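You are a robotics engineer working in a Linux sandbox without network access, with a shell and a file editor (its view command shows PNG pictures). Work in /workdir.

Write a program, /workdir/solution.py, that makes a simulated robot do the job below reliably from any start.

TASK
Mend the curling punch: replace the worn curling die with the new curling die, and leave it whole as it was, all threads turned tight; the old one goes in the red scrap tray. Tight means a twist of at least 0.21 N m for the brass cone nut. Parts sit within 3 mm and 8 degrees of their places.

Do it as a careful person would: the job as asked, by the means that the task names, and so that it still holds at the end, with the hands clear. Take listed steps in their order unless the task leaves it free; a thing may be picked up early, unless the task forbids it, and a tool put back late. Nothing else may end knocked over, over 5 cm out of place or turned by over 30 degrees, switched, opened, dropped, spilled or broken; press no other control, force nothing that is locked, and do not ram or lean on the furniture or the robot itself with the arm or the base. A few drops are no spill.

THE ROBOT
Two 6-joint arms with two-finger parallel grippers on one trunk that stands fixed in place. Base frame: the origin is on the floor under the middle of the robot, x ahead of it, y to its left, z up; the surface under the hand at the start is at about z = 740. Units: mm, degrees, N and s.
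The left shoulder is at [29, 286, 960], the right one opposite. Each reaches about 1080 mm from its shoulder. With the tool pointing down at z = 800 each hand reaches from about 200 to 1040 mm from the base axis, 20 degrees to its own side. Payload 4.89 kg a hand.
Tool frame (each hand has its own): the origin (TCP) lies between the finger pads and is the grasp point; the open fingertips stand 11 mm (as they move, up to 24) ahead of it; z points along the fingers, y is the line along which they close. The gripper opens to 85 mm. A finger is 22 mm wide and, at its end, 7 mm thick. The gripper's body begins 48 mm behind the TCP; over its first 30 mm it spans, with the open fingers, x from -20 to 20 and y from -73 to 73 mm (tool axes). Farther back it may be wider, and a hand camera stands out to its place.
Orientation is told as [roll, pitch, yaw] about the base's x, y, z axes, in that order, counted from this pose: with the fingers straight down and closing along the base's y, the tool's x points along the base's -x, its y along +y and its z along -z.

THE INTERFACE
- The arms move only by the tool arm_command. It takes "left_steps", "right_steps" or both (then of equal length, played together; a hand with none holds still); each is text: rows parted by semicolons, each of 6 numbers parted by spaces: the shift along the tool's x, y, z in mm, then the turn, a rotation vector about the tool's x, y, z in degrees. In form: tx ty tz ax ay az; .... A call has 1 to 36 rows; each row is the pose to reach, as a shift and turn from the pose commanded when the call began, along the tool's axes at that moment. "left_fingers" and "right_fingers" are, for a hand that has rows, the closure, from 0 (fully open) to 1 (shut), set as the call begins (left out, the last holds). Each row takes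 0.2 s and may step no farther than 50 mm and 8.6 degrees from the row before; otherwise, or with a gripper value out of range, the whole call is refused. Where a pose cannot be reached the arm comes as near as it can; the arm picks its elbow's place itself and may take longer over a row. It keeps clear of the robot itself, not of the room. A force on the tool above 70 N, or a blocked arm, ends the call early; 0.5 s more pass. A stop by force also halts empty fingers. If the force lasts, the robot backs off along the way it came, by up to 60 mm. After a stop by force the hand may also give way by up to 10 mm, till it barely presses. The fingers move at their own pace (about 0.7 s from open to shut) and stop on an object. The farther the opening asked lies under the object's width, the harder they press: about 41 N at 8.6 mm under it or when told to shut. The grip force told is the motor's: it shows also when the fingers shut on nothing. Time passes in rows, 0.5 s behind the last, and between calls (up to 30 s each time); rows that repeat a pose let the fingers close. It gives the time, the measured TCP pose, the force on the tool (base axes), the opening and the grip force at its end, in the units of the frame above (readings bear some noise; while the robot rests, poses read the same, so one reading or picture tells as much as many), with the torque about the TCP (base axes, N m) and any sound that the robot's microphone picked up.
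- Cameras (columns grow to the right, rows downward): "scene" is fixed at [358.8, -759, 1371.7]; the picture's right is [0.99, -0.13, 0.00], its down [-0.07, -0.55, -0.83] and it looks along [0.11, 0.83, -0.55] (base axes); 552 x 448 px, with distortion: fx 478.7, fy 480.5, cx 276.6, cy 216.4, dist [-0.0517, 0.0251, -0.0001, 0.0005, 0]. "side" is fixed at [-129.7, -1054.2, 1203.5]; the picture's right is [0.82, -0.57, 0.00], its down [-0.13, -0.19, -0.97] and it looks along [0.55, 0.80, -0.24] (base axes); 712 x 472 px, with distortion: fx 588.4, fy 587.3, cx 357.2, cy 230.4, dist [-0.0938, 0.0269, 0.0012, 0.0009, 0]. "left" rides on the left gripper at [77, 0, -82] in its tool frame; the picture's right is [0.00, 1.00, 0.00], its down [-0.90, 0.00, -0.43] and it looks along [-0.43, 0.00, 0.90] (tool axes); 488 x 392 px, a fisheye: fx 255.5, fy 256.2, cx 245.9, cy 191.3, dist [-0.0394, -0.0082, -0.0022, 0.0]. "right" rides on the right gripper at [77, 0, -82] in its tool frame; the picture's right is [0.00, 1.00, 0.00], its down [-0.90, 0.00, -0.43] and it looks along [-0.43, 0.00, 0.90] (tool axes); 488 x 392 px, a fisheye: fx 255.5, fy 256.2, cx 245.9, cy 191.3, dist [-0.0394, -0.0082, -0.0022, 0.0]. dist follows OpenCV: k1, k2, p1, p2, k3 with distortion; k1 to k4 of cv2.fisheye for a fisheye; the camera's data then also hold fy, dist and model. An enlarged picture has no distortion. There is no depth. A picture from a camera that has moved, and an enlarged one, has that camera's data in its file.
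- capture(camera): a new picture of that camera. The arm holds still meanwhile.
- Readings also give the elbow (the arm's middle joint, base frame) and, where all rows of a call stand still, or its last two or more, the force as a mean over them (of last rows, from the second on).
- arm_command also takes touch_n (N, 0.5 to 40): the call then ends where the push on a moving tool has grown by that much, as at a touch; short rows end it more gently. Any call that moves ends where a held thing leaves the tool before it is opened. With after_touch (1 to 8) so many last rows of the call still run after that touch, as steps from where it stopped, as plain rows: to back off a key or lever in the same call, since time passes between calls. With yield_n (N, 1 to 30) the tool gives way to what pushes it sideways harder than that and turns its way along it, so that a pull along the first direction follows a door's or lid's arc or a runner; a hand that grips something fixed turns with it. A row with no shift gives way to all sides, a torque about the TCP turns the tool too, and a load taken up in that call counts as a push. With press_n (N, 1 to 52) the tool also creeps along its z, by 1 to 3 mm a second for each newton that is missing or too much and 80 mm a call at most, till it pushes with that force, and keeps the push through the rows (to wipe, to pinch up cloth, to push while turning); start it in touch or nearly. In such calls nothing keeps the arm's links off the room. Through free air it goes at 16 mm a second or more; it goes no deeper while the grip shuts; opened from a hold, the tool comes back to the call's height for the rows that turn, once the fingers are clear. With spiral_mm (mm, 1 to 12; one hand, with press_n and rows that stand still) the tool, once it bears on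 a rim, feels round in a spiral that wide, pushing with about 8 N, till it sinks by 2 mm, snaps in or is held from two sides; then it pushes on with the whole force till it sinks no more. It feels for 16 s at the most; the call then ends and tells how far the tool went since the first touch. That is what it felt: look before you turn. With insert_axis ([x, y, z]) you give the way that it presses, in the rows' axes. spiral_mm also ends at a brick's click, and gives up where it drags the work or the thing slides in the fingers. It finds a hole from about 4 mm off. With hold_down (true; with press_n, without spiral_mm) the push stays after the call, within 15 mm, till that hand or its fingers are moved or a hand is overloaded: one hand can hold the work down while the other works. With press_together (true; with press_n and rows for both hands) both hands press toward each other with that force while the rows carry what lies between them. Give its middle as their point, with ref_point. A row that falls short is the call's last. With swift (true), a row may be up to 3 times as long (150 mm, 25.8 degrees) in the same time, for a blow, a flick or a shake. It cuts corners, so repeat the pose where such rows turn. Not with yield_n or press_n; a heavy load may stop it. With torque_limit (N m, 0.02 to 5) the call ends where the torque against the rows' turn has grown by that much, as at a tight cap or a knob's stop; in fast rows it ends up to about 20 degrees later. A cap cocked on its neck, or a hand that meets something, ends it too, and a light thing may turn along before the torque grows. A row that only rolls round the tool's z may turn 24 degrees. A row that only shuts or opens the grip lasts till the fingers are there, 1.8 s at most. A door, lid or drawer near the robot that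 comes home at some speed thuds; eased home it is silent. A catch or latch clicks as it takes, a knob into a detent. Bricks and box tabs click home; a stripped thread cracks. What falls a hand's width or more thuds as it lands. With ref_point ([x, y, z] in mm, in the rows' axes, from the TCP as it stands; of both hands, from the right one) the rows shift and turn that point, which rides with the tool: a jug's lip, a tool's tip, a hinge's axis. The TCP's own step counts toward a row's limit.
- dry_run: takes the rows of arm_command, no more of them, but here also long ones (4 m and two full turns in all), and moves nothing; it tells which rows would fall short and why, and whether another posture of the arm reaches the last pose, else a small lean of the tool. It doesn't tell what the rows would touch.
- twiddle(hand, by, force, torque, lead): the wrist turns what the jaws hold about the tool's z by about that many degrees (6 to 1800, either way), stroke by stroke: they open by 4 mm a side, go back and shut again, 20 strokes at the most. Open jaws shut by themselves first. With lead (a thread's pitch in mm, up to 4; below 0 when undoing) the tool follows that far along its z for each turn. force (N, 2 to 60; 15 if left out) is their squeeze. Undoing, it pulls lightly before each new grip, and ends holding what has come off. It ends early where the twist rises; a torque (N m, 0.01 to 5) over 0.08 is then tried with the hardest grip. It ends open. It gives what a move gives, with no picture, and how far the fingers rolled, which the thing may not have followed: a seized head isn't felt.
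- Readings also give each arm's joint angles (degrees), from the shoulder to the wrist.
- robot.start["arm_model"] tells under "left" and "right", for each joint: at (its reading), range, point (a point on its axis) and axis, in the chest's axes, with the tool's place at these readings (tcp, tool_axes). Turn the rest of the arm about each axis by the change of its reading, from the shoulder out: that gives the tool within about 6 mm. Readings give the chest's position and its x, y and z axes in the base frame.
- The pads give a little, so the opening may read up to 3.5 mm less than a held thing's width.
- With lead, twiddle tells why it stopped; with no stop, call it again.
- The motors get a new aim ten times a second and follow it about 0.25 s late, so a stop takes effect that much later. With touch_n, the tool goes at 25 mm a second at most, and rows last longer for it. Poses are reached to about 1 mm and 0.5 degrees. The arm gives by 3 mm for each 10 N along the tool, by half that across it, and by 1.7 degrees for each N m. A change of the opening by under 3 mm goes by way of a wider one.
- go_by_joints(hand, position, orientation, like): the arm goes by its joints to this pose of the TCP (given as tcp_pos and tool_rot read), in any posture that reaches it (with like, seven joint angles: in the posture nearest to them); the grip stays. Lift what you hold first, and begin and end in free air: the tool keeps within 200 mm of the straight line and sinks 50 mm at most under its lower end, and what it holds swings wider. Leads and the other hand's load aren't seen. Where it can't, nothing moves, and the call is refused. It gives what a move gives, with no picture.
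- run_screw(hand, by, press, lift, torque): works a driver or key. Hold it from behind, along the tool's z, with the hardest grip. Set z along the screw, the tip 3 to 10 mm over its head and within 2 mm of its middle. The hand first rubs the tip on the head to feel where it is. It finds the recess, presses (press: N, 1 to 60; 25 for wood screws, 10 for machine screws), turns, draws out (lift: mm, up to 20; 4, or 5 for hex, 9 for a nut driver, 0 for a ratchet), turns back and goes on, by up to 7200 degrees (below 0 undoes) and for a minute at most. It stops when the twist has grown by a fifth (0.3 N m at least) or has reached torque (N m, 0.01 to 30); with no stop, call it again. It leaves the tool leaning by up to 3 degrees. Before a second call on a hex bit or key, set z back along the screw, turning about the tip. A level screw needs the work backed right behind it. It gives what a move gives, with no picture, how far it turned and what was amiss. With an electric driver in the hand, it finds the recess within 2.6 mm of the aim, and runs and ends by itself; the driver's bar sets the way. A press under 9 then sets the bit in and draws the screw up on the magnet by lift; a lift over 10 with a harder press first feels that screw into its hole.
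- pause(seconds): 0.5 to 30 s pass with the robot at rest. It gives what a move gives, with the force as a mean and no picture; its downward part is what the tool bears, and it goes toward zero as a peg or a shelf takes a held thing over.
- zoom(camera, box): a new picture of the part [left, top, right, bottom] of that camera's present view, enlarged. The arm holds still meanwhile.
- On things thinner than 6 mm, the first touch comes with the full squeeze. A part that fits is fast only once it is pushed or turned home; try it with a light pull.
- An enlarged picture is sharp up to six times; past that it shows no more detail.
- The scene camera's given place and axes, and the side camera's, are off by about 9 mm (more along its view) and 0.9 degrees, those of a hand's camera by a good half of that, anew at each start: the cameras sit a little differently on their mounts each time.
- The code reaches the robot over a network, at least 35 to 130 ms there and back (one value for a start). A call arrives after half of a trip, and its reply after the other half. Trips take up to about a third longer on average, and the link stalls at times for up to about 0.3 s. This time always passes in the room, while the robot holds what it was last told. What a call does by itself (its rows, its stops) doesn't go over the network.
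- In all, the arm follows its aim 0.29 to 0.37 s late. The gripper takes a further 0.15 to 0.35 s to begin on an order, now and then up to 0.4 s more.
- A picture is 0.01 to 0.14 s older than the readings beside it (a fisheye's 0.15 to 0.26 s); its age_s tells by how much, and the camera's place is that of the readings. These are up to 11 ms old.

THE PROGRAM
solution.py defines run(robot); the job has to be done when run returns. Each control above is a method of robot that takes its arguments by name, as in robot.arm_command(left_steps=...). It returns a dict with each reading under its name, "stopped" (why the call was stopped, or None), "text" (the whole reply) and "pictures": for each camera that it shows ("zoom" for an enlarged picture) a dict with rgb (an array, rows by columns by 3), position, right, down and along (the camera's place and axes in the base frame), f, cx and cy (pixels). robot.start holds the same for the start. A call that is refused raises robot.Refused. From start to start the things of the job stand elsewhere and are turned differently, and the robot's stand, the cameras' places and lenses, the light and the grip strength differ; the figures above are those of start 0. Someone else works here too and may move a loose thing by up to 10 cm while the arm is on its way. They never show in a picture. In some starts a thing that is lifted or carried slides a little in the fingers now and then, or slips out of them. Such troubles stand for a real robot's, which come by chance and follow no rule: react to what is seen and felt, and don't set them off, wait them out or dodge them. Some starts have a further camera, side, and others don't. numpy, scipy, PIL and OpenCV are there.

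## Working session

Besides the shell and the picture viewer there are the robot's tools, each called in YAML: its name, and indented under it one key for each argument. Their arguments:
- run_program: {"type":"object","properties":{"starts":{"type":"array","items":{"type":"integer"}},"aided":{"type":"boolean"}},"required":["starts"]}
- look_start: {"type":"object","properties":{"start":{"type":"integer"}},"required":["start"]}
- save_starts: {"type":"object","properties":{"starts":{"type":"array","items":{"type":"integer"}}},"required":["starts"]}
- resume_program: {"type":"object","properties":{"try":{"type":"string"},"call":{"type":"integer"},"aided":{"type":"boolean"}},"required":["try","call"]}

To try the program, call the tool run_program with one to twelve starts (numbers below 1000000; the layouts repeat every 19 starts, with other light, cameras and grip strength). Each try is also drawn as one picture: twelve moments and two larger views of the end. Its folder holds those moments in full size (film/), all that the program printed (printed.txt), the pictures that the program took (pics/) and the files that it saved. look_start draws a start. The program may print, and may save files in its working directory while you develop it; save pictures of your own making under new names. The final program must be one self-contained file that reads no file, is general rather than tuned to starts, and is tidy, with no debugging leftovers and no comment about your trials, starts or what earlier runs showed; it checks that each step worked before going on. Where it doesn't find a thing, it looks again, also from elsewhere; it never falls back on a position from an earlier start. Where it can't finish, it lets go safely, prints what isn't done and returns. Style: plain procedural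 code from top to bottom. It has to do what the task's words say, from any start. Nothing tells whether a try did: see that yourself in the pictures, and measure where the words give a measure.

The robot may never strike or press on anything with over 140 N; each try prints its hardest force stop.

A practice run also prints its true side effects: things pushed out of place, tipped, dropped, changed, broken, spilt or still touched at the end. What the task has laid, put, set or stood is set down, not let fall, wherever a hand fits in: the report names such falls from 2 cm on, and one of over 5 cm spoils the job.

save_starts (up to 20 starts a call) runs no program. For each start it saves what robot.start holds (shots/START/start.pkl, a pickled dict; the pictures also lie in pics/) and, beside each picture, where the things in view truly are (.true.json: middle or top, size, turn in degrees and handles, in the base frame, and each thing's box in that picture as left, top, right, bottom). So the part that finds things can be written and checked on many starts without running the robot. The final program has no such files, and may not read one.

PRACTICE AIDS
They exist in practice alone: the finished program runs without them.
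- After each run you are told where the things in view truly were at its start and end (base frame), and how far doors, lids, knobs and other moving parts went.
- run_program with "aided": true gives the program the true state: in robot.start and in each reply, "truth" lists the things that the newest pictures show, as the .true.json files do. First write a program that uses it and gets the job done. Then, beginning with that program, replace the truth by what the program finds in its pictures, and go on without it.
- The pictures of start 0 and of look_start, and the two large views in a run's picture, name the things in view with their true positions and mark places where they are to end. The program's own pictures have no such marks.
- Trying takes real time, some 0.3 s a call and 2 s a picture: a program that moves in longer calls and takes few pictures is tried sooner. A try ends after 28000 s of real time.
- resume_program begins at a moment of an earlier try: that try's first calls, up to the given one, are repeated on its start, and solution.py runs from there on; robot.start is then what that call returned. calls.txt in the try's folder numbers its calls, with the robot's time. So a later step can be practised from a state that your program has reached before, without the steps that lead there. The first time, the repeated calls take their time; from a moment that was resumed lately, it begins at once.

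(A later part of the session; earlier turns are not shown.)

run_program:
  starts: [64,65,66,67,68,69,70,71,72,73,74,75]

```text
start 64: the program ran to its end; ended at 603 s after 325 calls; force stops 0; side effects: none; picture: runs/042_start64/film.png
truly, at the start (base frame, mm): new curling die middle [331.0, 179.0, 748.0], turned -158.0 degrees; nylon pilot cone middle [385.0, 10.0, 835.0], turned -90.0 degrees; brass cone nut middle [385.0, 10.0, 861.0], turned -90.0 degrees; worn curling die middle [385.0, 10.0, 810.0], turned -90.0 degrees; red scrap tray top [352.0, -114.0, 744.0], turned -10.0 degrees; brass ejector middle [537.0, 395.0, 774.0], turned -90.0 degrees; brass ejector middle [595.0, 395.0, 774.0], turned -90.0 degrees; brass ejector middle [479.0, 395.0, 774.0], turned -90.0 degrees; curling punch leaflet middle [625.0, 134.0, 873.0], turned -82.0 degrees; brass ejector middle [653.0, 395.0, 774.0], turned -90.0 degrees; five-cup stack middle [600.0, -380.0, 773.0], turned -140.0 degrees; brass ejector middle [711.0, 395.0, 774.0], turned -90.0 degrees; five-cup stack middle [705.0, -370.0, 773.0], turned -90.0 degrees; nylon cup mould middle [592.0, 478.0, 764.0], turned -90.0 degrees; nylon cup mould middle [495.0, 478.0, 764.0], turned -90.0 degrees; red scrap tray middle [352.0, -114.0, 751.0], turned -10.0 degrees
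truly, at the end (base frame, mm): new curling die middle [385.0, 10.0, 810.0], turned -151.0 degrees; nylon pilot cone middle [385.0, 10.0, 835.0], turned -90.0 degrees; brass cone nut middle [385.0, 10.0, 861.0], turned 119.0 degrees; worn curling die middle [353.0, -115.0, 752.0], turned -57.0 degrees; red scrap tray top [352.0, -114.0, 744.0], turned -10.0 degrees; five-cup stack middle [570.0, -475.0, 773.0], turned -70.0 degrees; five-cup stack middle [600.0, -380.0, 773.0], turned -140.0 degrees; red scrap tray middle [352.0, -114.0, 751.0], turned -10.0 degrees; curling punch leaflet middle [625.0, 134.0, 873.0], turned -82.0 degrees; five-cup stack middle [675.0, -465.0, 773.0], turned -15.0 degrees
The punch is mended; the nut bore a twist of 0.39 N m.

start 65: the program ran to its end; ended at 657 s after 351 calls; force stops 0; side effects: none; picture: runs/042_start65/film.png
truly, at the start (base frame, mm): new curling die middle [415.0, 214.0, 748.0], turned 92.0 degrees; nylon pilot cone middle [435.0, 60.0, 835.0], turned -90.0 degrees; brass cone nut middle [435.0, 60.0, 861.0], turned -90.0 degrees; worn curling die middle [435.0, 60.0, 810.0], turned -90.0 degrees; red scrap tray top [504.0, -63.0, 744.0], turned -69.0 degrees; brass ejector middle [587.0, 445.0, 774.0], turned -90.0 degrees; brass ejector middle [529.0, 445.0, 774.0], turned -90.0 degrees; brass ejector middle [645.0, 445.0, 774.0], turned -90.0 degrees; brass ejector middle [703.0, 445.0, 774.0], turned -90.0 degrees; curling punch leaflet middle [709.0, 126.0, 873.0], turned -93.0 degrees; brass ejector middle [761.0, 445.0, 774.0], turned -90.0 degrees; nylon cup mould middle [545.0, 528.0, 764.0], turned -90.0 degrees; nylon cup mould middle [642.0, 528.0, 764.0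], turned -90.0 degrees; five-cup stack middle [650.0, -330.0, 773.0], turned -140.0 degrees; blue clamp bell middle [745.0, 524.0, 765.0], turned -90.0 degrees; red scrap tray middle [504.0, -63.0, 751.0], turned -69.0 degrees
truly, at the end (base frame, mm): new curling die middle [435.0, 60.0, 810.0], turned 89.0 degrees; nylon pilot cone middle [435.0, 60.0, 835.0], turned -95.0 degrees; brass cone nut middle [435.0, 60.0, 861.0], turned 101.0 degrees; worn curling die middle [505.0, -64.0, 752.0], turned -75.0 degrees; red scrap tray top [504.0, -63.0, 744.0], turned -69.0 degrees; five-cup stack middle [620.0, -425.0, 773.0], turned -70.0 degrees; red scrap tray middle [504.0, -63.0, 751.0], turned -69.0 degrees; curling punch leaflet middle [709.0, 126.0, 873.0], turned -93.0 degrees; five-cup stack middle [650.0, -330.0, 773.0], turned -140.0 degrees
Trying again: the worn die slipped out of the fingers.
Trying again: the worn die slipped out of the fingers.
Trying again: the worn die slipped out of the fingers.
The punch is mended; the nut bore a twist of 0.36 N m.

start 66: the program ran to its end; ended at 648 s after 335 calls; force stops 0; side effects: none; picture: runs/042_start66/film.png
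truly, at the start (base frame, mm): new curling die middle [631.0, 40.0, 748.0], turned 98.0 degrees; nylon pilot cone middle [535.0, 60.0, 835.0], turned -90.0 degrees; brass cone nut middle [535.0, 60.0, 861.0], turned -90.0 degrees; worn curling die middle [535.0, 60.0, 810.0], turned -90.0 degrees; red scrap tray top [512.0, 166.0, 744.0], turned -20.0 degrees; brass ejector middle [629.0, 445.0, 774.0], turned -90.0 degrees; red scrap tray middle [512.0, 166.0, 751.0], turned -20.0 degrees; brass ejector middle [687.0, 445.0, 774.0], turned -90.0 degrees; five-cup stack middle [750.0, -330.0, 773.0], turned -140.0 degrees
truly, at the end (base frame, mm): new curling die middle [535.0, 60.0, 810.0], turned 89.0 degrees; nylon pilot cone middle [535.0, 60.0, 835.0], turned -123.0 degrees; brass cone nut middle [535.0, 60.0, 861.0], turned 95.0 degrees; worn curling die middle [512.0, 164.0, 752.0], turned -156.0 degrees; red scrap tray top [512.0, 166.0, 744.0], turned -20.0 degrees; red scrap tray middle [512.0, 166.0, 751.0], turned -20.0 degrees; curling punch leaflet middle [820.0, 113.0, 873.0], turned -91.0 degrees; five-cup stack middle [720.0, -425.0, 773.0], turned -70.0 degrees
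Trying again: the brass cone nut slipped out of the fingers.
The punch is mended; the nut bore a twist of 0.37 N m.

start 67: the program ran to its end; ended at 636 s after 324 calls; force stops 0; side effects: none; picture: runs/042_start67/film.png
truly, at the start (base frame, mm): new curling die middle [352.0, 67.0, 748.0], turned 67.0 degrees; nylon pilot cone middle [385.0, -90.0, 835.0], turned -90.0 degrees; brass cone nut middle [385.0, -90.0, 861.0], turned -90.0 degrees; worn curling die middle [385.0, -90.0, 810.0], turned -90.0 degrees; red scrap tray top [374.0, -198.0, 744.0], turned -90.0 degrees; five-cup stack middle [600.0, -480.0, 773.0], turned -140.0 degrees; brass ejector middle [537.0, 295.0, 774.0], turned -90.0 degrees; brass ejector middle [595.0, 295.0, 774.0], turned -90.0 degrees; brass ejector middle [479.0, 295.0, 774.0], turned -90.0 degrees; curling punch leaflet middle [627.0, -50.0, 873.0], turned -91.0 degrees; brass ejector middle [653.0, 295.0, 774.0], turned -90.0 degrees; five-cup stack middle [570.0, -575.0, 773.0], turned -70.0 degrees; brass ejector middle [711.0, 295.0, 774.0], turned -90.0 degrees; five-cup stack middle [705.0, -470.0, 773.0], turned -90.0 degrees; five-cup stack middle [675.0, -565.0, 773.0], turned -15.0 degrees
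truly, at the end (base frame, mm): new curling die middle [385.0, -90.0, 810.0], turned 91.0 degrees; nylon pilot cone middle [385.0, -90.0, 835.0], turned -93.0 degrees; brass cone nut middle [385.0, -90.0, 861.0], turned 52.0 degrees; worn curling die middle [375.0, -198.0, 752.0], turned -45.0 degrees; red scrap tray top [374.0, -198.0, 744.0], turned -90.0 degrees; nylon cup mould middle [495.0, 475.0, 764.0], turned -90.0 degrees; curling punch leaflet middle [627.0, -50.0, 873.0], turned -91.0 degrees; nylon cup mould middle [592.0, 475.0, 764.0], turned -90.0 degrees; nylon cup mould middle [495.0, 378.0, 764.0], turned -90.0 degrees; red scrap tray middle [374.0, -198.0, 751.0], turned -90.0 degrees; brass ejector middle [479.0, 295.0, 774.0], turned -90.0 degrees; brass ejector middle [537.0, 295.0, 774.0], turned -90.0 degrees; nylon cup mould middle [592.0, 378.0, 764.0], turned -90.0 degrees; brass ejector middle [595.0, 295.0, 774.0], turned -90.0 degrees; nylon cup mould middle [689.0, 475.0, 764.0], turned -90.0 degrees
The punch is mended; the nut bore a twist of 0.40 N m.

start 68: the program ran to its end; ended at 668 s after 343 calls; force stops 0; side effects: none; picture: runs/042_start68/film.png
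truly, at the start (base frame, mm): new curling die middle [527.0, 197.0, 748.0], turned -134.0 degrees; nylon pilot cone middle [485.0, 110.0, 835.0], turned -90.0 degrees; brass cone nut middle [485.0, 110.0, 861.0], turned -90.0 degrees; worn curling die middle [485.0, 110.0, 810.0], turned -90.0 degrees; red scrap tray top [502.0, -11.0, 744.0], turned -73.0 degrees; brass ejector middle [637.0, 495.0, 774.0], turned -90.0 degrees; brass ejector middle [695.0, 495.0, 774.0], turned -90.0 degrees; brass ejector middle [579.0, 495.0, 774.0], turned -90.0 degrees; brass ejector middle [753.0, 495.0, 774.0], turned -90.0 degrees; brass ejector middle [811.0, 495.0, 774.0], turned -90.0 degrees; curling punch leaflet middle [706.0, 170.0, 873.0], turned -91.0 degrees; nylon cup mould middle [595.0, 578.0, 764.0], turned -90.0 degrees; nylon cup mould middle [692.0, 578.0, 764.0], turned -90.0 degrees; red scrap tray middle [502.0, -11.0, 751.0], turned -73.0 degrees; blue clamp bell middle [795.0, 574.0, 765.0], turned -90.0 degrees; five-cup stack middle [700.0, -280.0, 773.0], turned -140.0 degrees
truly, at the end (base frame, mm): new curling die middle [485.0, 110.0, 810.0], turned -90.0 degrees; nylon pilot cone middle [485.0, 111.0, 835.0], turned -113.0 degrees; brass cone nut middle [485.0, 110.0, 861.0], turned 57.0 degrees; worn curling die middle [503.0, -12.0, 752.0], turned -117.0 degrees; red scrap tray top [502.0, -11.0, 744.0], turned -73.0 degrees; curling punch leaflet middle [706.0, 170.0, 873.0], turned -91.0 degrees; red scrap tray middle [502.0, -11.0, 751.0], turned -73.0 degrees; five-cup stack middle [670.0, -375.0, 773.0], turned -70.0 degrees
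Trying again: the new die slipped out of the fingers.
The punch is mended; the nut bore a twist of 0.39 N m.

start 69: the program ran to its end; ended at 757 s after 356 calls; force stops 0; side effects: none; picture: runs/042_start69/film.png
truly, at the start (base frame, mm): new curling die middle [408.0, -23.0, 748.0], turned -43.0 degrees; nylon pilot cone middle [485.0, -90.0, 835.0], turned -90.0 degrees; brass cone nut middle [485.0, -90.0, 861.0], turned -90.0 degrees; worn curling die middle [485.0, -90.0, 810.0], turned -90.0 degrees; red scrap tray top [528.0, -214.0, 744.0], turned -76.0 degrees; five-cup stack middle [670.0, -575.0, 773.0], turned -70.0 degrees; five-cup stack middle [700.0, -480.0, 773.0], turned -140.0 degrees; curling punch leaflet middle [756.0, 25.0, 873.0], turned -77.0 degrees; brass ejector middle [579.0, 295.0, 774.0], turned -90.0 degrees; five-cup stack middle [775.0, -565.0, 773.0], turned -15.0 degrees; brass ejector middle [637.0, 295.0, 774.0], turned -90.0 degrees; five-cup stack middle [805.0, -470.0, 773.0], turned -90.0 degrees; brass ejector middle [695.0, 295.0, 774.0], turned -90.0 degrees; brass ejector middle [753.0, 295.0, 774.0], turned -90.0 degrees; nylon cup mould middle [595.0, 378.0, 764.0], turned -90.0 degrees; brass ejector middle [811.0, 295.0, 774.0], turned -90.0 degrees
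truly, at the end (base frame, mm): new curling die middle [485.0, -90.0, 810.0], turned -31.0 degrees; nylon pilot cone middle [485.0, -90.0, 835.0], turned -92.0 degrees; brass cone nut middle [485.0, -90.0, 861.0], turned 116.0 degrees; worn curling die middle [530.0, -215.0, 752.0], turned -114.0 degrees; red scrap tray top [528.0, -214.0, 744.0], turned -76.0 degrees; nylon cup mould middle [595.0, 475.0, 764.0], turned -90.0 degrees; red scrap tray middle [528.0, -214.0, 751.0], turned -76.0 degrees; curling punch leaflet middle [756.0, 25.0, 873.0], turned -77.0 degrees; nylon cup mould middle [595.0, 378.0, 764.0], turned -90.0 degrees; brass ejector middle [579.0, 295.0, 774.0], turned -90.0 degrees; nylon cup mould middle [692.0, 475.0, 764.0], turned -90.0 degrees; brass ejector middle [637.0, 295.0, 774.0], turned -90.0 degrees
The punch is mended; the nut bore a twist of 0.37 N m.

start 70: the program ran to its end; ended at 588 s after 305 calls; force stops 0; side effects: none; picture: runs/042_start70/film.png
truly, at the start (base frame, mm): new curling die middle [261.0, 22.0, 748.0], turned -36.0 degrees; nylon pilot cone middle [385.0, 10.0, 835.0], turned -90.0 degrees; brass cone nut middle [385.0, 10.0, 861.0], turned -90.0 degrees; worn curling die middle [385.0, 10.0, 810.0], turned -90.0 degrees; red scrap tray top [317.0, -104.0, 744.0], turned -71.0 degrees; five-cup stack middle [600.0, -380.0, 773.0], turned -140.0 degrees; curling punch leaflet middle [586.0, 120.0, 873.0], turned -84.0 degrees; five-cup stack middle [570.0, -475.0, 773.0], turned -70.0 degrees; five-cup stack middle [705.0, -370.0, 773.0], turned -90.0 degrees; brass ejector middle [595.0, 395.0, 774.0], turned -90.0 degrees; brass ejector middle [653.0, 395.0,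 774.0], turned -90.0 degrees; brass ejector middle [537.0, 395.0, 774.0], turned -90.0 degrees; brass ejector middle [711.0, 395.0, 774.0], turned -90.0 degrees; five-cup stack middle [675.0, -465.0, 773.0], turned -15.0 degrees; brass ejector middle [479.0, 395.0, 774.0], turned -90.0 degrees; blue clamp bell middle [695.0, 474.0, 765.0], turned -90.0 degrees
truly, at the end (base frame, mm): new curling die middle [385.0, 10.0, 810.0], turned -30.0 degrees; nylon pilot cone middle [385.0, 10.0, 835.0], turned -90.0 degrees; brass cone nut middle [385.0, 10.0, 861.0], turned 87.0 degrees; worn curling die middle [316.0, -104.0, 752.0], turned -117.0 degrees; red scrap tray top [317.0, -104.0, 744.0], turned -71.0 degrees; five-cup stack middle [570.0, -475.0, 773.0], turned -70.0 degrees; curling punch leaflet middle [586.0, 120.0, 873.0], turned -84.0 degrees; five-cup stack middle [600.0, -380.0, 773.0], turned -140.0 degrees; red scrap tray middle [317.0, -104.0, 751.0], turned -71.0 degrees; five-cup stack middle [675.0, -465.0, 773.0], turned -15.0 degrees
The punch is mended; the nut bore a twist of 0.42 N m.

start 71: the program ran to its end; ended at 644 s after 333 calls; force stops 0; side effects: none; picture: runs/042_start71/film.png
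truly, at the start (base frame, mm): new curling die middle [407.0, 174.0, 748.0], turned 23.0 degrees; nylon pilot cone middle [535.0, 110.0, 835.0], turned -90.0 degrees; brass cone nut middle [535.0, 110.0, 861.0], turned -90.0 degrees; worn curling die middle [535.0, 110.0, 810.0], turned -90.0 degrees; red scrap tray top [445.0, 37.0, 744.0], turned -113.0 degrees; brass ejector middle [629.0, 495.0, 774.0], turned -90.0 degrees; brass ejector middle [687.0, 495.0, 774.0], turned -90.0 degrees; brass ejector middle [745.0, 495.0, 774.0], turned -90.0 degrees; nylon cup mould middle [645.0, 578.0, 764.0], turned -90.0 degrees; brass ejector middle [803.0, 495.0, 774.0], turned -90.0 degrees; nylon cup mould middle [742.0, 578.0, 764.0], turned -90.0 degrees; red scrap tray middle [445.0, 37.0, 751.0], turned -113.0 degrees; nylon cup mould middle [645.0, 675.0, 764.0], turned -90.0 degrees; brass ejector middle [861.0, 495.0, 774.0], turned -90.0 degrees; nylon cup mould middle [742.0, 675.0, 764.0], turned -90.0 degrees; blue clamp bell middle [845.0, 574.0, 765.0], turned -90.0 degrees
truly, at the end (base frame, mm): new curling die middle [535.0, 110.0, 810.0], turned 29.0 degrees; nylon pilot cone middle [535.0, 110.0, 835.0], turned -107.0 degrees; brass cone nut middle [535.0, 110.0, 861.0], turned 114.0 degrees; worn curling die middle [446.0, 36.0, 752.0], turned -156.0 degrees; red scrap tray top [445.0, 37.0, 744.0], turned -113.0 degrees; curling punch leaflet middle [767.0, 174.0, 873.0], turned -84.0 degrees; red scrap tray middle [445.0, 37.0, 751.0], turned -113.0 degrees
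The punch is mended; the nut bore a twist of 0.36 N m.

start 72: the program ran to its end; ended at 570 s after 307 calls; force stops 0; side effects: none; picture: runs/042_start72/film.png
truly, at the start (base frame, mm): new curling die middle [316.0, 135.0, 748.0], turned 111.0 degrees; nylon pilot cone middle [385.0, 60.0, 835.0], turned -90.0 degrees; brass cone nut middle [385.0, 60.0, 861.0], turned -90.0 degrees; worn curling die middle [385.0, 60.0, 810.0], turned -90.0 degrees; red scrap tray top [297.0, -56.0, 744.0], turned -70.0 degrees; brass ejector middle [653.0, 445.0, 774.0], turned -90.0 degrees; brass ejector middle [711.0, 445.0, 774.0], turned -90.0 degrees; brass ejector middle [595.0, 445.0, 774.0], turned -90.0 degrees; brass ejector middle [537.0, 445.0, 774.0], turned -90.0 degrees; curling punch leaflet middle [643.0, 102.0, 873.0], turned -88.0 degrees; five-cup stack middle [600.0, -330.0, 773.0], turned -140.0 degrees; brass ejector middle [479.0, 445.0, 774.0], turned -90.0 degrees; blue clamp bell middle [695.0, 524.0, 765.0], turned -90.0 degrees; nylon cup mould middle [592.0, 528.0, 764.0], turned -90.0 degrees; five-cup stack middle [705.0, -320.0, 773.0], turned -90.0 degrees; red scrap tray middle [297.0, -56.0, 751.0], turned -70.0 degrees
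truly, at the end (base frame, mm): new curling die middle [385.0, 60.0, 810.0], turned 89.0 degrees; nylon pilot cone middle [385.0, 60.0, 835.0], turned -91.0 degrees; brass cone nut middle [385.0, 60.0, 861.0], turned 89.0 degrees; worn curling die middle [297.0, -56.0, 752.0], turned -24.0 degrees; red scrap tray top [297.0, -56.0, 744.0], turned -70.0 degrees; five-cup stack middle [570.0, -425.0, 773.0], turned -70.0 degrees; curling punch leaflet middle [643.0, 102.0, 873.0], turned -88.0 degrees; red scrap tray middle [297.0, -56.0, 751.0], turned -70.0 degrees; five-cup stack middle [600.0, -330.0, 773.0], turned -140.0 degrees; five-cup stack middle [675.0, -415.0, 773.0], turned -15.0 degrees
The punch is mended; the nut bore a twist of 0.36 N m.

start 73: the program ran to its end; ended at 608 s after 321 calls; force stops 0; side effects: none; picture: runs/042_start73/film.png
truly, at the start (base frame, mm): new curling die middle [277.0, -16.0, 748.0], turned 37.0 degrees; nylon pilot cone middle [385.0, -40.0, 835.0], turned -90.0 degrees; brass cone nut middle [385.0, -40.0, 861.0], turned -90.0 degrees; worn curling die middle [385.0, -40.0, 810.0], turned -90.0 degrees; red scrap tray top [357.0, 98.0, 744.0], turned -100.0 degrees; brass ejector middle [653.0, 345.0, 774.0], turned -90.0 degrees; brass ejector middle [711.0, 345.0, 774.0], turned -90.0 degrees; brass ejector middle [595.0, 345.0, 774.0], turned -90.0 degrees; brass ejector middle [537.0, 345.0, 774.0], turned -90.0 degrees; blue clamp bell middle [695.0, 424.0, 765.0], turned -90.0 degrees; nylon cup mould middle [592.0, 428.0, 764.0], turned -90.0 degrees; brass ejector middle [479.0, 345.0, 774.0], turned -90.0 degrees; nylon cup mould middle [689.0, 525.0, 764.0], turned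 -90.0 degrees; nylon cup mould middle [495.0, 428.0, 764.0], turned -90.0 degrees; nylon cup mould middle [592.0, 525.0, 764.0], turned -90.0 degrees; curling punch leaflet middle [618.0, 74.0, 873.0], turned -83.0 degrees
truly, at the end (base frame, mm): new curling die middle [385.0, -40.0, 810.0], turned 29.0 degrees; nylon pilot cone middle [385.0, -40.0, 835.0], turned -108.0 degrees; brass cone nut middle [385.0, -40.0, 861.0], turned 41.0 degrees; worn curling die middle [359.0, 98.0, 752.0], turned -54.0 degrees; red scrap tray top [357.0, 98.0, 744.0], turned -100.0 degrees; nylon cup mould middle [495.0, 525.0, 764.0], turned -90.0 degrees; brass ejector middle [479.0, 345.0, 774.0], turned -90.0 degrees; nylon cup mould middle [495.0, 428.0, 764.0], turned -90.0 degrees; brass ejector middle [537.0, 345.0, 774.0], turned -90.0 degrees; nylon cup mould middle [592.0, 525.0, 764.0], turned -90.0 degrees; curling punch leaflet middle [618.0, 74.0, 873.0], turned -83.0 degrees; nylon cup mould middle [592.0, 428.0, 764.0], turned -90.0 degrees; brass ejector middle [595.0, 345.0, 774.0], turned -90.0 degrees; red scrap tray middle [357.0, 98.0, 751.0], turned -100.0 degrees; brass ejector middle [653.0, 345.0, 774.0], turned -90.0 degrees; nylon cup mould middle [689.0, 525.0, 764.0], turned -90.0 degrees
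The punch is mended; the nut bore a twist of 0.34 N m.

start 74: the program ran to its end; ended at 628 s after 318 calls; force stops 0; side effects: none; picture: runs/042_start74/film.png
truly, at the start (base frame, mm): new curling die middle [461.0, 149.0, 748.0], turned -130.0 degrees; nylon pilot cone middle [435.0, 10.0, 835.0], turned -90.0 degrees; brass cone nut middle [435.0, 10.0, 861.0], turned -90.0 degrees; worn curling die middle [435.0, 10.0, 810.0], turned -90.0 degrees; red scrap tray top [414.0, -121.0, 744.0], turned -100.0 degrees; red scrap tray middle [414.0, -121.0, 751.0], turned -100.0 degrees; curling punch leaflet middle [636.0, 72.0, 873.0], turned -95.0 degrees; five-cup stack middle [650.0, -380.0, 773.0], turned -140.0 degrees; brass ejector middle [587.0, 395.0, 774.0], turned -90.0 degrees; brass ejector middle [529.0, 395.0, 774.0], turned -90.0 degrees; brass ejector middle [645.0, 395.0, 774.0], turned -90.0 degrees; five-cup stack middle [755.0, -370.0, 773.0], turned -90.0 degrees; brass ejector middle [703.0, 395.0, 774.0], turned -90.0 degrees; five-cup stack middle [620.0, -475.0, 773.0], turned -70.0 degrees; brass ejector middle [761.0, 395.0, 774.0], turned -90.0 degrees; nylon cup mould middle [545.0, 478.0, 764.0], turned -90.0 degrees
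truly, at the end (base frame, mm): new curling die middle [435.0, 10.0, 810.0], turned -150.0 degrees; nylon pilot cone middle [435.0, 10.0, 835.0], turned -61.0 degrees; brass cone nut middle [435.0, 10.0, 861.0], turned 87.0 degrees; worn curling die middle [416.0, -122.0, 752.0], turned -144.0 degrees; red scrap tray top [415.0, -121.0, 744.0], turned -100.0 degrees; curling punch leaflet middle [636.0, 72.0, 873.0], turned -95.0 degrees; five-cup stack middle [620.0, -475.0, 773.0], turned -70.0 degrees; red scrap tray middle [415.0, -121.0, 751.0], turned -100.0 degrees; five-cup stack middle [650.0, -380.0, 773.0], turned -140.0 degrees; five-cup stack middle [725.0, -465.0, 773.0], turned -15.0 degrees
The punch is mended; the nut bore a twist of 0.37 N m.

start 75: the program ran to its end; ended at 564 s after 307 calls; force stops 0; side effects: none; picture: runs/042_start75/film.png
truly, at the start (base frame, mm): new curling die middle [385.0, 159.0, 748.0], turned 111.0 degrees; nylon pilot cone middle [385.0, 10.0, 835.0], turned -90.0 degrees; brass cone nut middle [385.0, 10.0, 861.0], turned -90.0 degrees; worn curling die middle [385.0, 10.0, 810.0], turned -90.0 degrees; red scrap tray top [301.0, -118.0, 744.0], turned -111.0 degrees; brass ejector middle [537.0, 395.0, 774.0], turned -90.0 degrees; brass ejector middle [595.0, 395.0, 774.0], turned -90.0 degrees; brass ejector middle [479.0, 395.0, 774.0], turned -90.0 degrees; brass ejector middle [653.0, 395.0, 774.0], turned -90.0 degrees; curling punch leaflet middle [581.0, 88.0, 873.0], turned -97.0 degrees; brass ejector middle [711.0, 395.0, 774.0], turned -90.0 degrees; nylon cup mould middle [592.0, 478.0, 764.0], turned -90.0 degrees; nylon cup mould middle [495.0, 478.0, 764.0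], turned -90.0 degrees; blue clamp bell middle [695.0, 474.0, 765.0], turned -90.0 degrees; five-cup stack middle [600.0, -380.0, 773.0], turned -140.0 degrees; nylon cup mould middle [592.0, 575.0, 764.0], turned -90.0 degrees
truly, at the end (base frame, mm): new curling die middle [385.0, 10.0, 810.0], turned 92.0 degrees; nylon pilot cone middle [385.0, 10.0, 835.0], turned -77.0 degrees; brass cone nut middle [385.0, 10.0, 861.0], turned 85.0 degrees; worn curling die middle [302.0, -119.0, 752.0], turned -66.0 degrees; red scrap tray top [301.0, -118.0, 744.0], turned -111.0 degrees; curling punch leaflet middle [581.0, 88.0, 873.0], turned -97.0 degrees; five-cup stack middle [570.0, -475.0, 773.0], turned -70.0 degrees; five-cup stack middle [600.0, -380.0, 773.0], turned -140.0 degrees; red scrap tray middle [301.0, -118.0, 751.0], turned -111.0 degrees; five-cup stack middle [675.0, -465.0, 773.0], turned -15.0 degrees
The punch is mended; the nut bore a twist of 0.37 N m.
```

View /workdir/runs/042_start65/film.png

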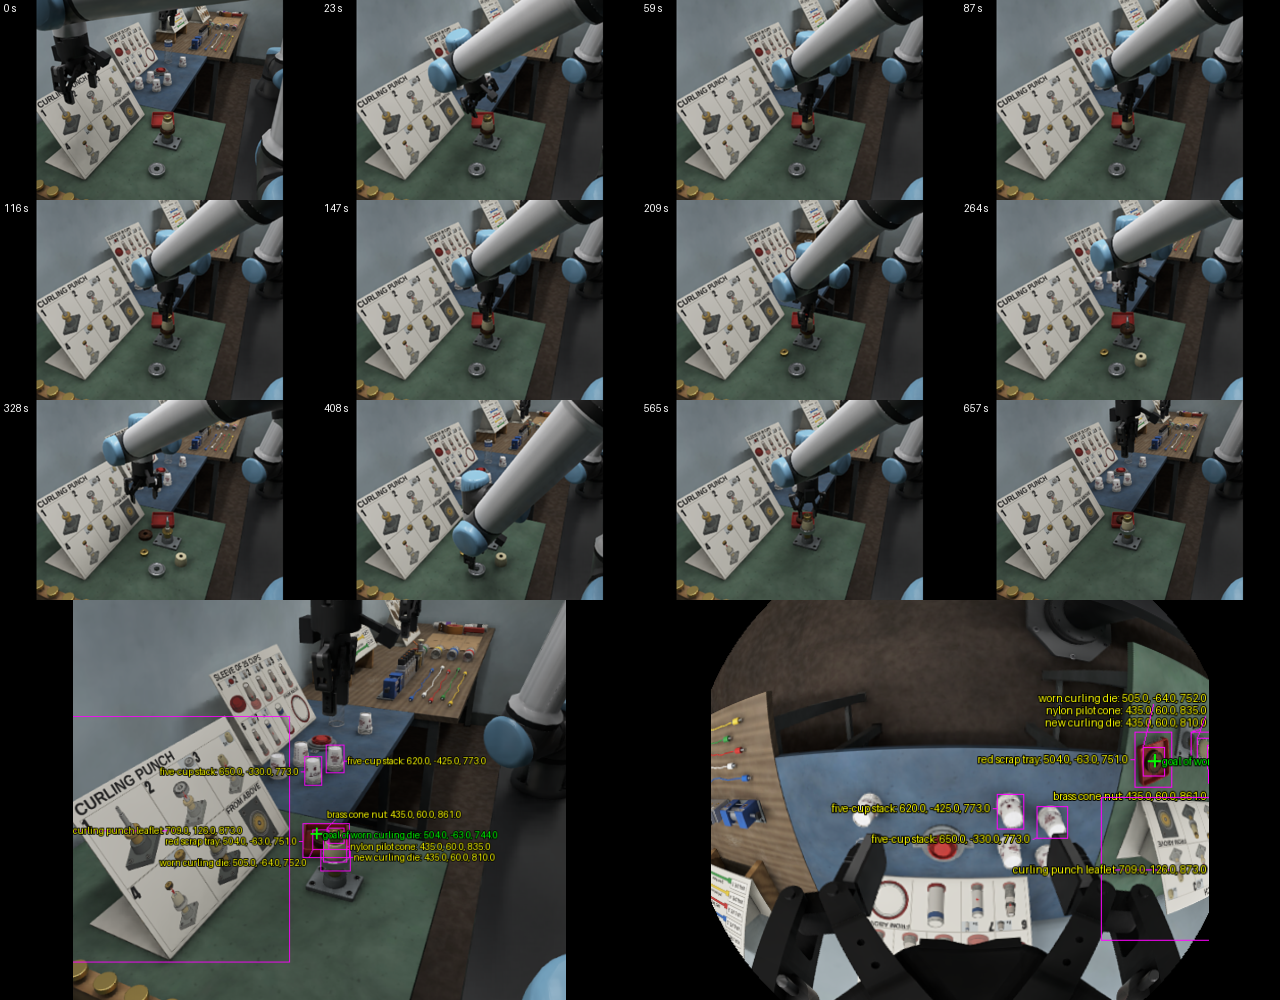

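```bash
cd /workdir; cat mont.py; ls runs/042_start69/pics | wc -l; ls runs/042_start64/pics | wc -l;  ls runs/042_start69/pics | grep png | tr '\n' ' '; awk '{t=$2+0; if (t-p>12) print $0, t-p; p=t}' runs/042_start69/calls.txt
```

```text
import sys,glob,os
from PIL import Image, ImageDraw
d=sys.argv[1]; lo,hi=int(sys.argv[2]),int(sys.argv[3]); cols=int(sys.argv[4]) if len(sys.argv)>4 else 6
fs=[f for f in sorted(glob.glob(d+'/pics/*.png')) if lo<=int(os.path.basename(f)[:3])<=hi]
w=1500//cols; rows=(len(fs)+cols-1)//cols
m=Image.new('RGB',(cols*w,rows*w))
for i,f in enumerate(fs):
    im=Image.open(f).convert('RGB'); im.thumbnail((w,w)); ImageDraw.Draw(im).text((3,3),os.path.basename(f)[:8],fill=(255,255,0)); m.paste(im,(i%cols*w,i//cols*w))
m.save('pics/m.png'); print(len(fs))
118
106
000_left.png 000_right.png 000_scene.png 000_side.png 008_right.png 011_zoom.png 015_zoom.png 018_zoom.png 022_zoom.png 026_zoom.png 029_zoom.png 033_zoom.png 037_zoom.png 040_right.png 044_zoom.png 049_zoom.png 126_right.png 127_zoom.png 135_zoom.png 141_right.png 144_zoom.png 153_right.png 154_zoom.png 162_zoom.png 166_right.png 169_zoom.png 180_right.png 183_zoom.png 191_zoom.png 195_right.png 199_zoom.png 202_right.png 205_zoom.png 211_zoom.png 217_right.png 220_zoom.png 225_zoom.png 230_zoom.png 235_zoom.png 245_right.png 248_zoom.png 254_zoom.png 261_zoom.png 269_zoom.png 272_right.png 275_zoom.png 281_zoom.png 288_zoom.png 295_zoom.png 298_right.png 301_zoom.png 307_zoom.png 314_zoom.png 321_zoom.png 328_zoom.png 332_zoom.png 379_zoom.png 402_zoom.png 405_right.png 189 381.1 s arm_command 27.5
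193 406.6 s arm_command 22.9
197 439.8 s dry_run 30
```

```bash
cd /workdir && python3 mont.py runs/042_start69 160 262 6; sed -n 160,215p runs/042_start69/calls.txt | tr '\n' ';'
```

```text
20
160 307.8 s pause;161 307.9 s capture;162 311.1 s arm_command;163 312.2 s pause;164 312.2 s zoom;165 314.8 s arm_command;166 315.9 s pause;167 315.9 s capture;168 320.1 s arm_command;169 321.2 s pause;170 321.3 s zoom;171 323.9 s dry_run;172 326.0 s arm_command;173 331.5 s arm_command;174 332.6 s pause;175 332.7 s zoom;176 333.7 s arm_command;177 336.1 s arm_command;178 338.5 s arm_command;179 340.9 s arm_command;180 342.0 s pause;181 342.1 s capture;182 346.2 s arm_command;183 347.2 s pause;184 347.3 s zoom;185 349.9 s arm_command;186 352.5 s arm_command;187 353.6 s pause;188 353.6 s zoom;189 381.1 s arm_command;190 382.5 s arm_command;191 383.6 s pause;192 383.7 s zoom;193 406.6 s arm_command;194 408.6 s arm_command;195 409.7 s pause;196 409.8 s zoom;197 439.8 s dry_run;198 442.0 s arm_command;199 447.3 s arm_command;200 448.4 s arm_command;201 450.5 s arm_command;202 452.9 s arm_command;203 455.3 s arm_command;204 456.4 s pause;205 456.5 s capture;206 460.5 s arm_command;207 461.6 s pause;208 461.7 s zoom;209 464.5 s dry_run;210 466.2 s arm_command;211 471.8 s arm_command;212 472.9 s pause;213 473.0 s zoom;214 474.8 s arm_command;215 477.6 s arm_command;
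```

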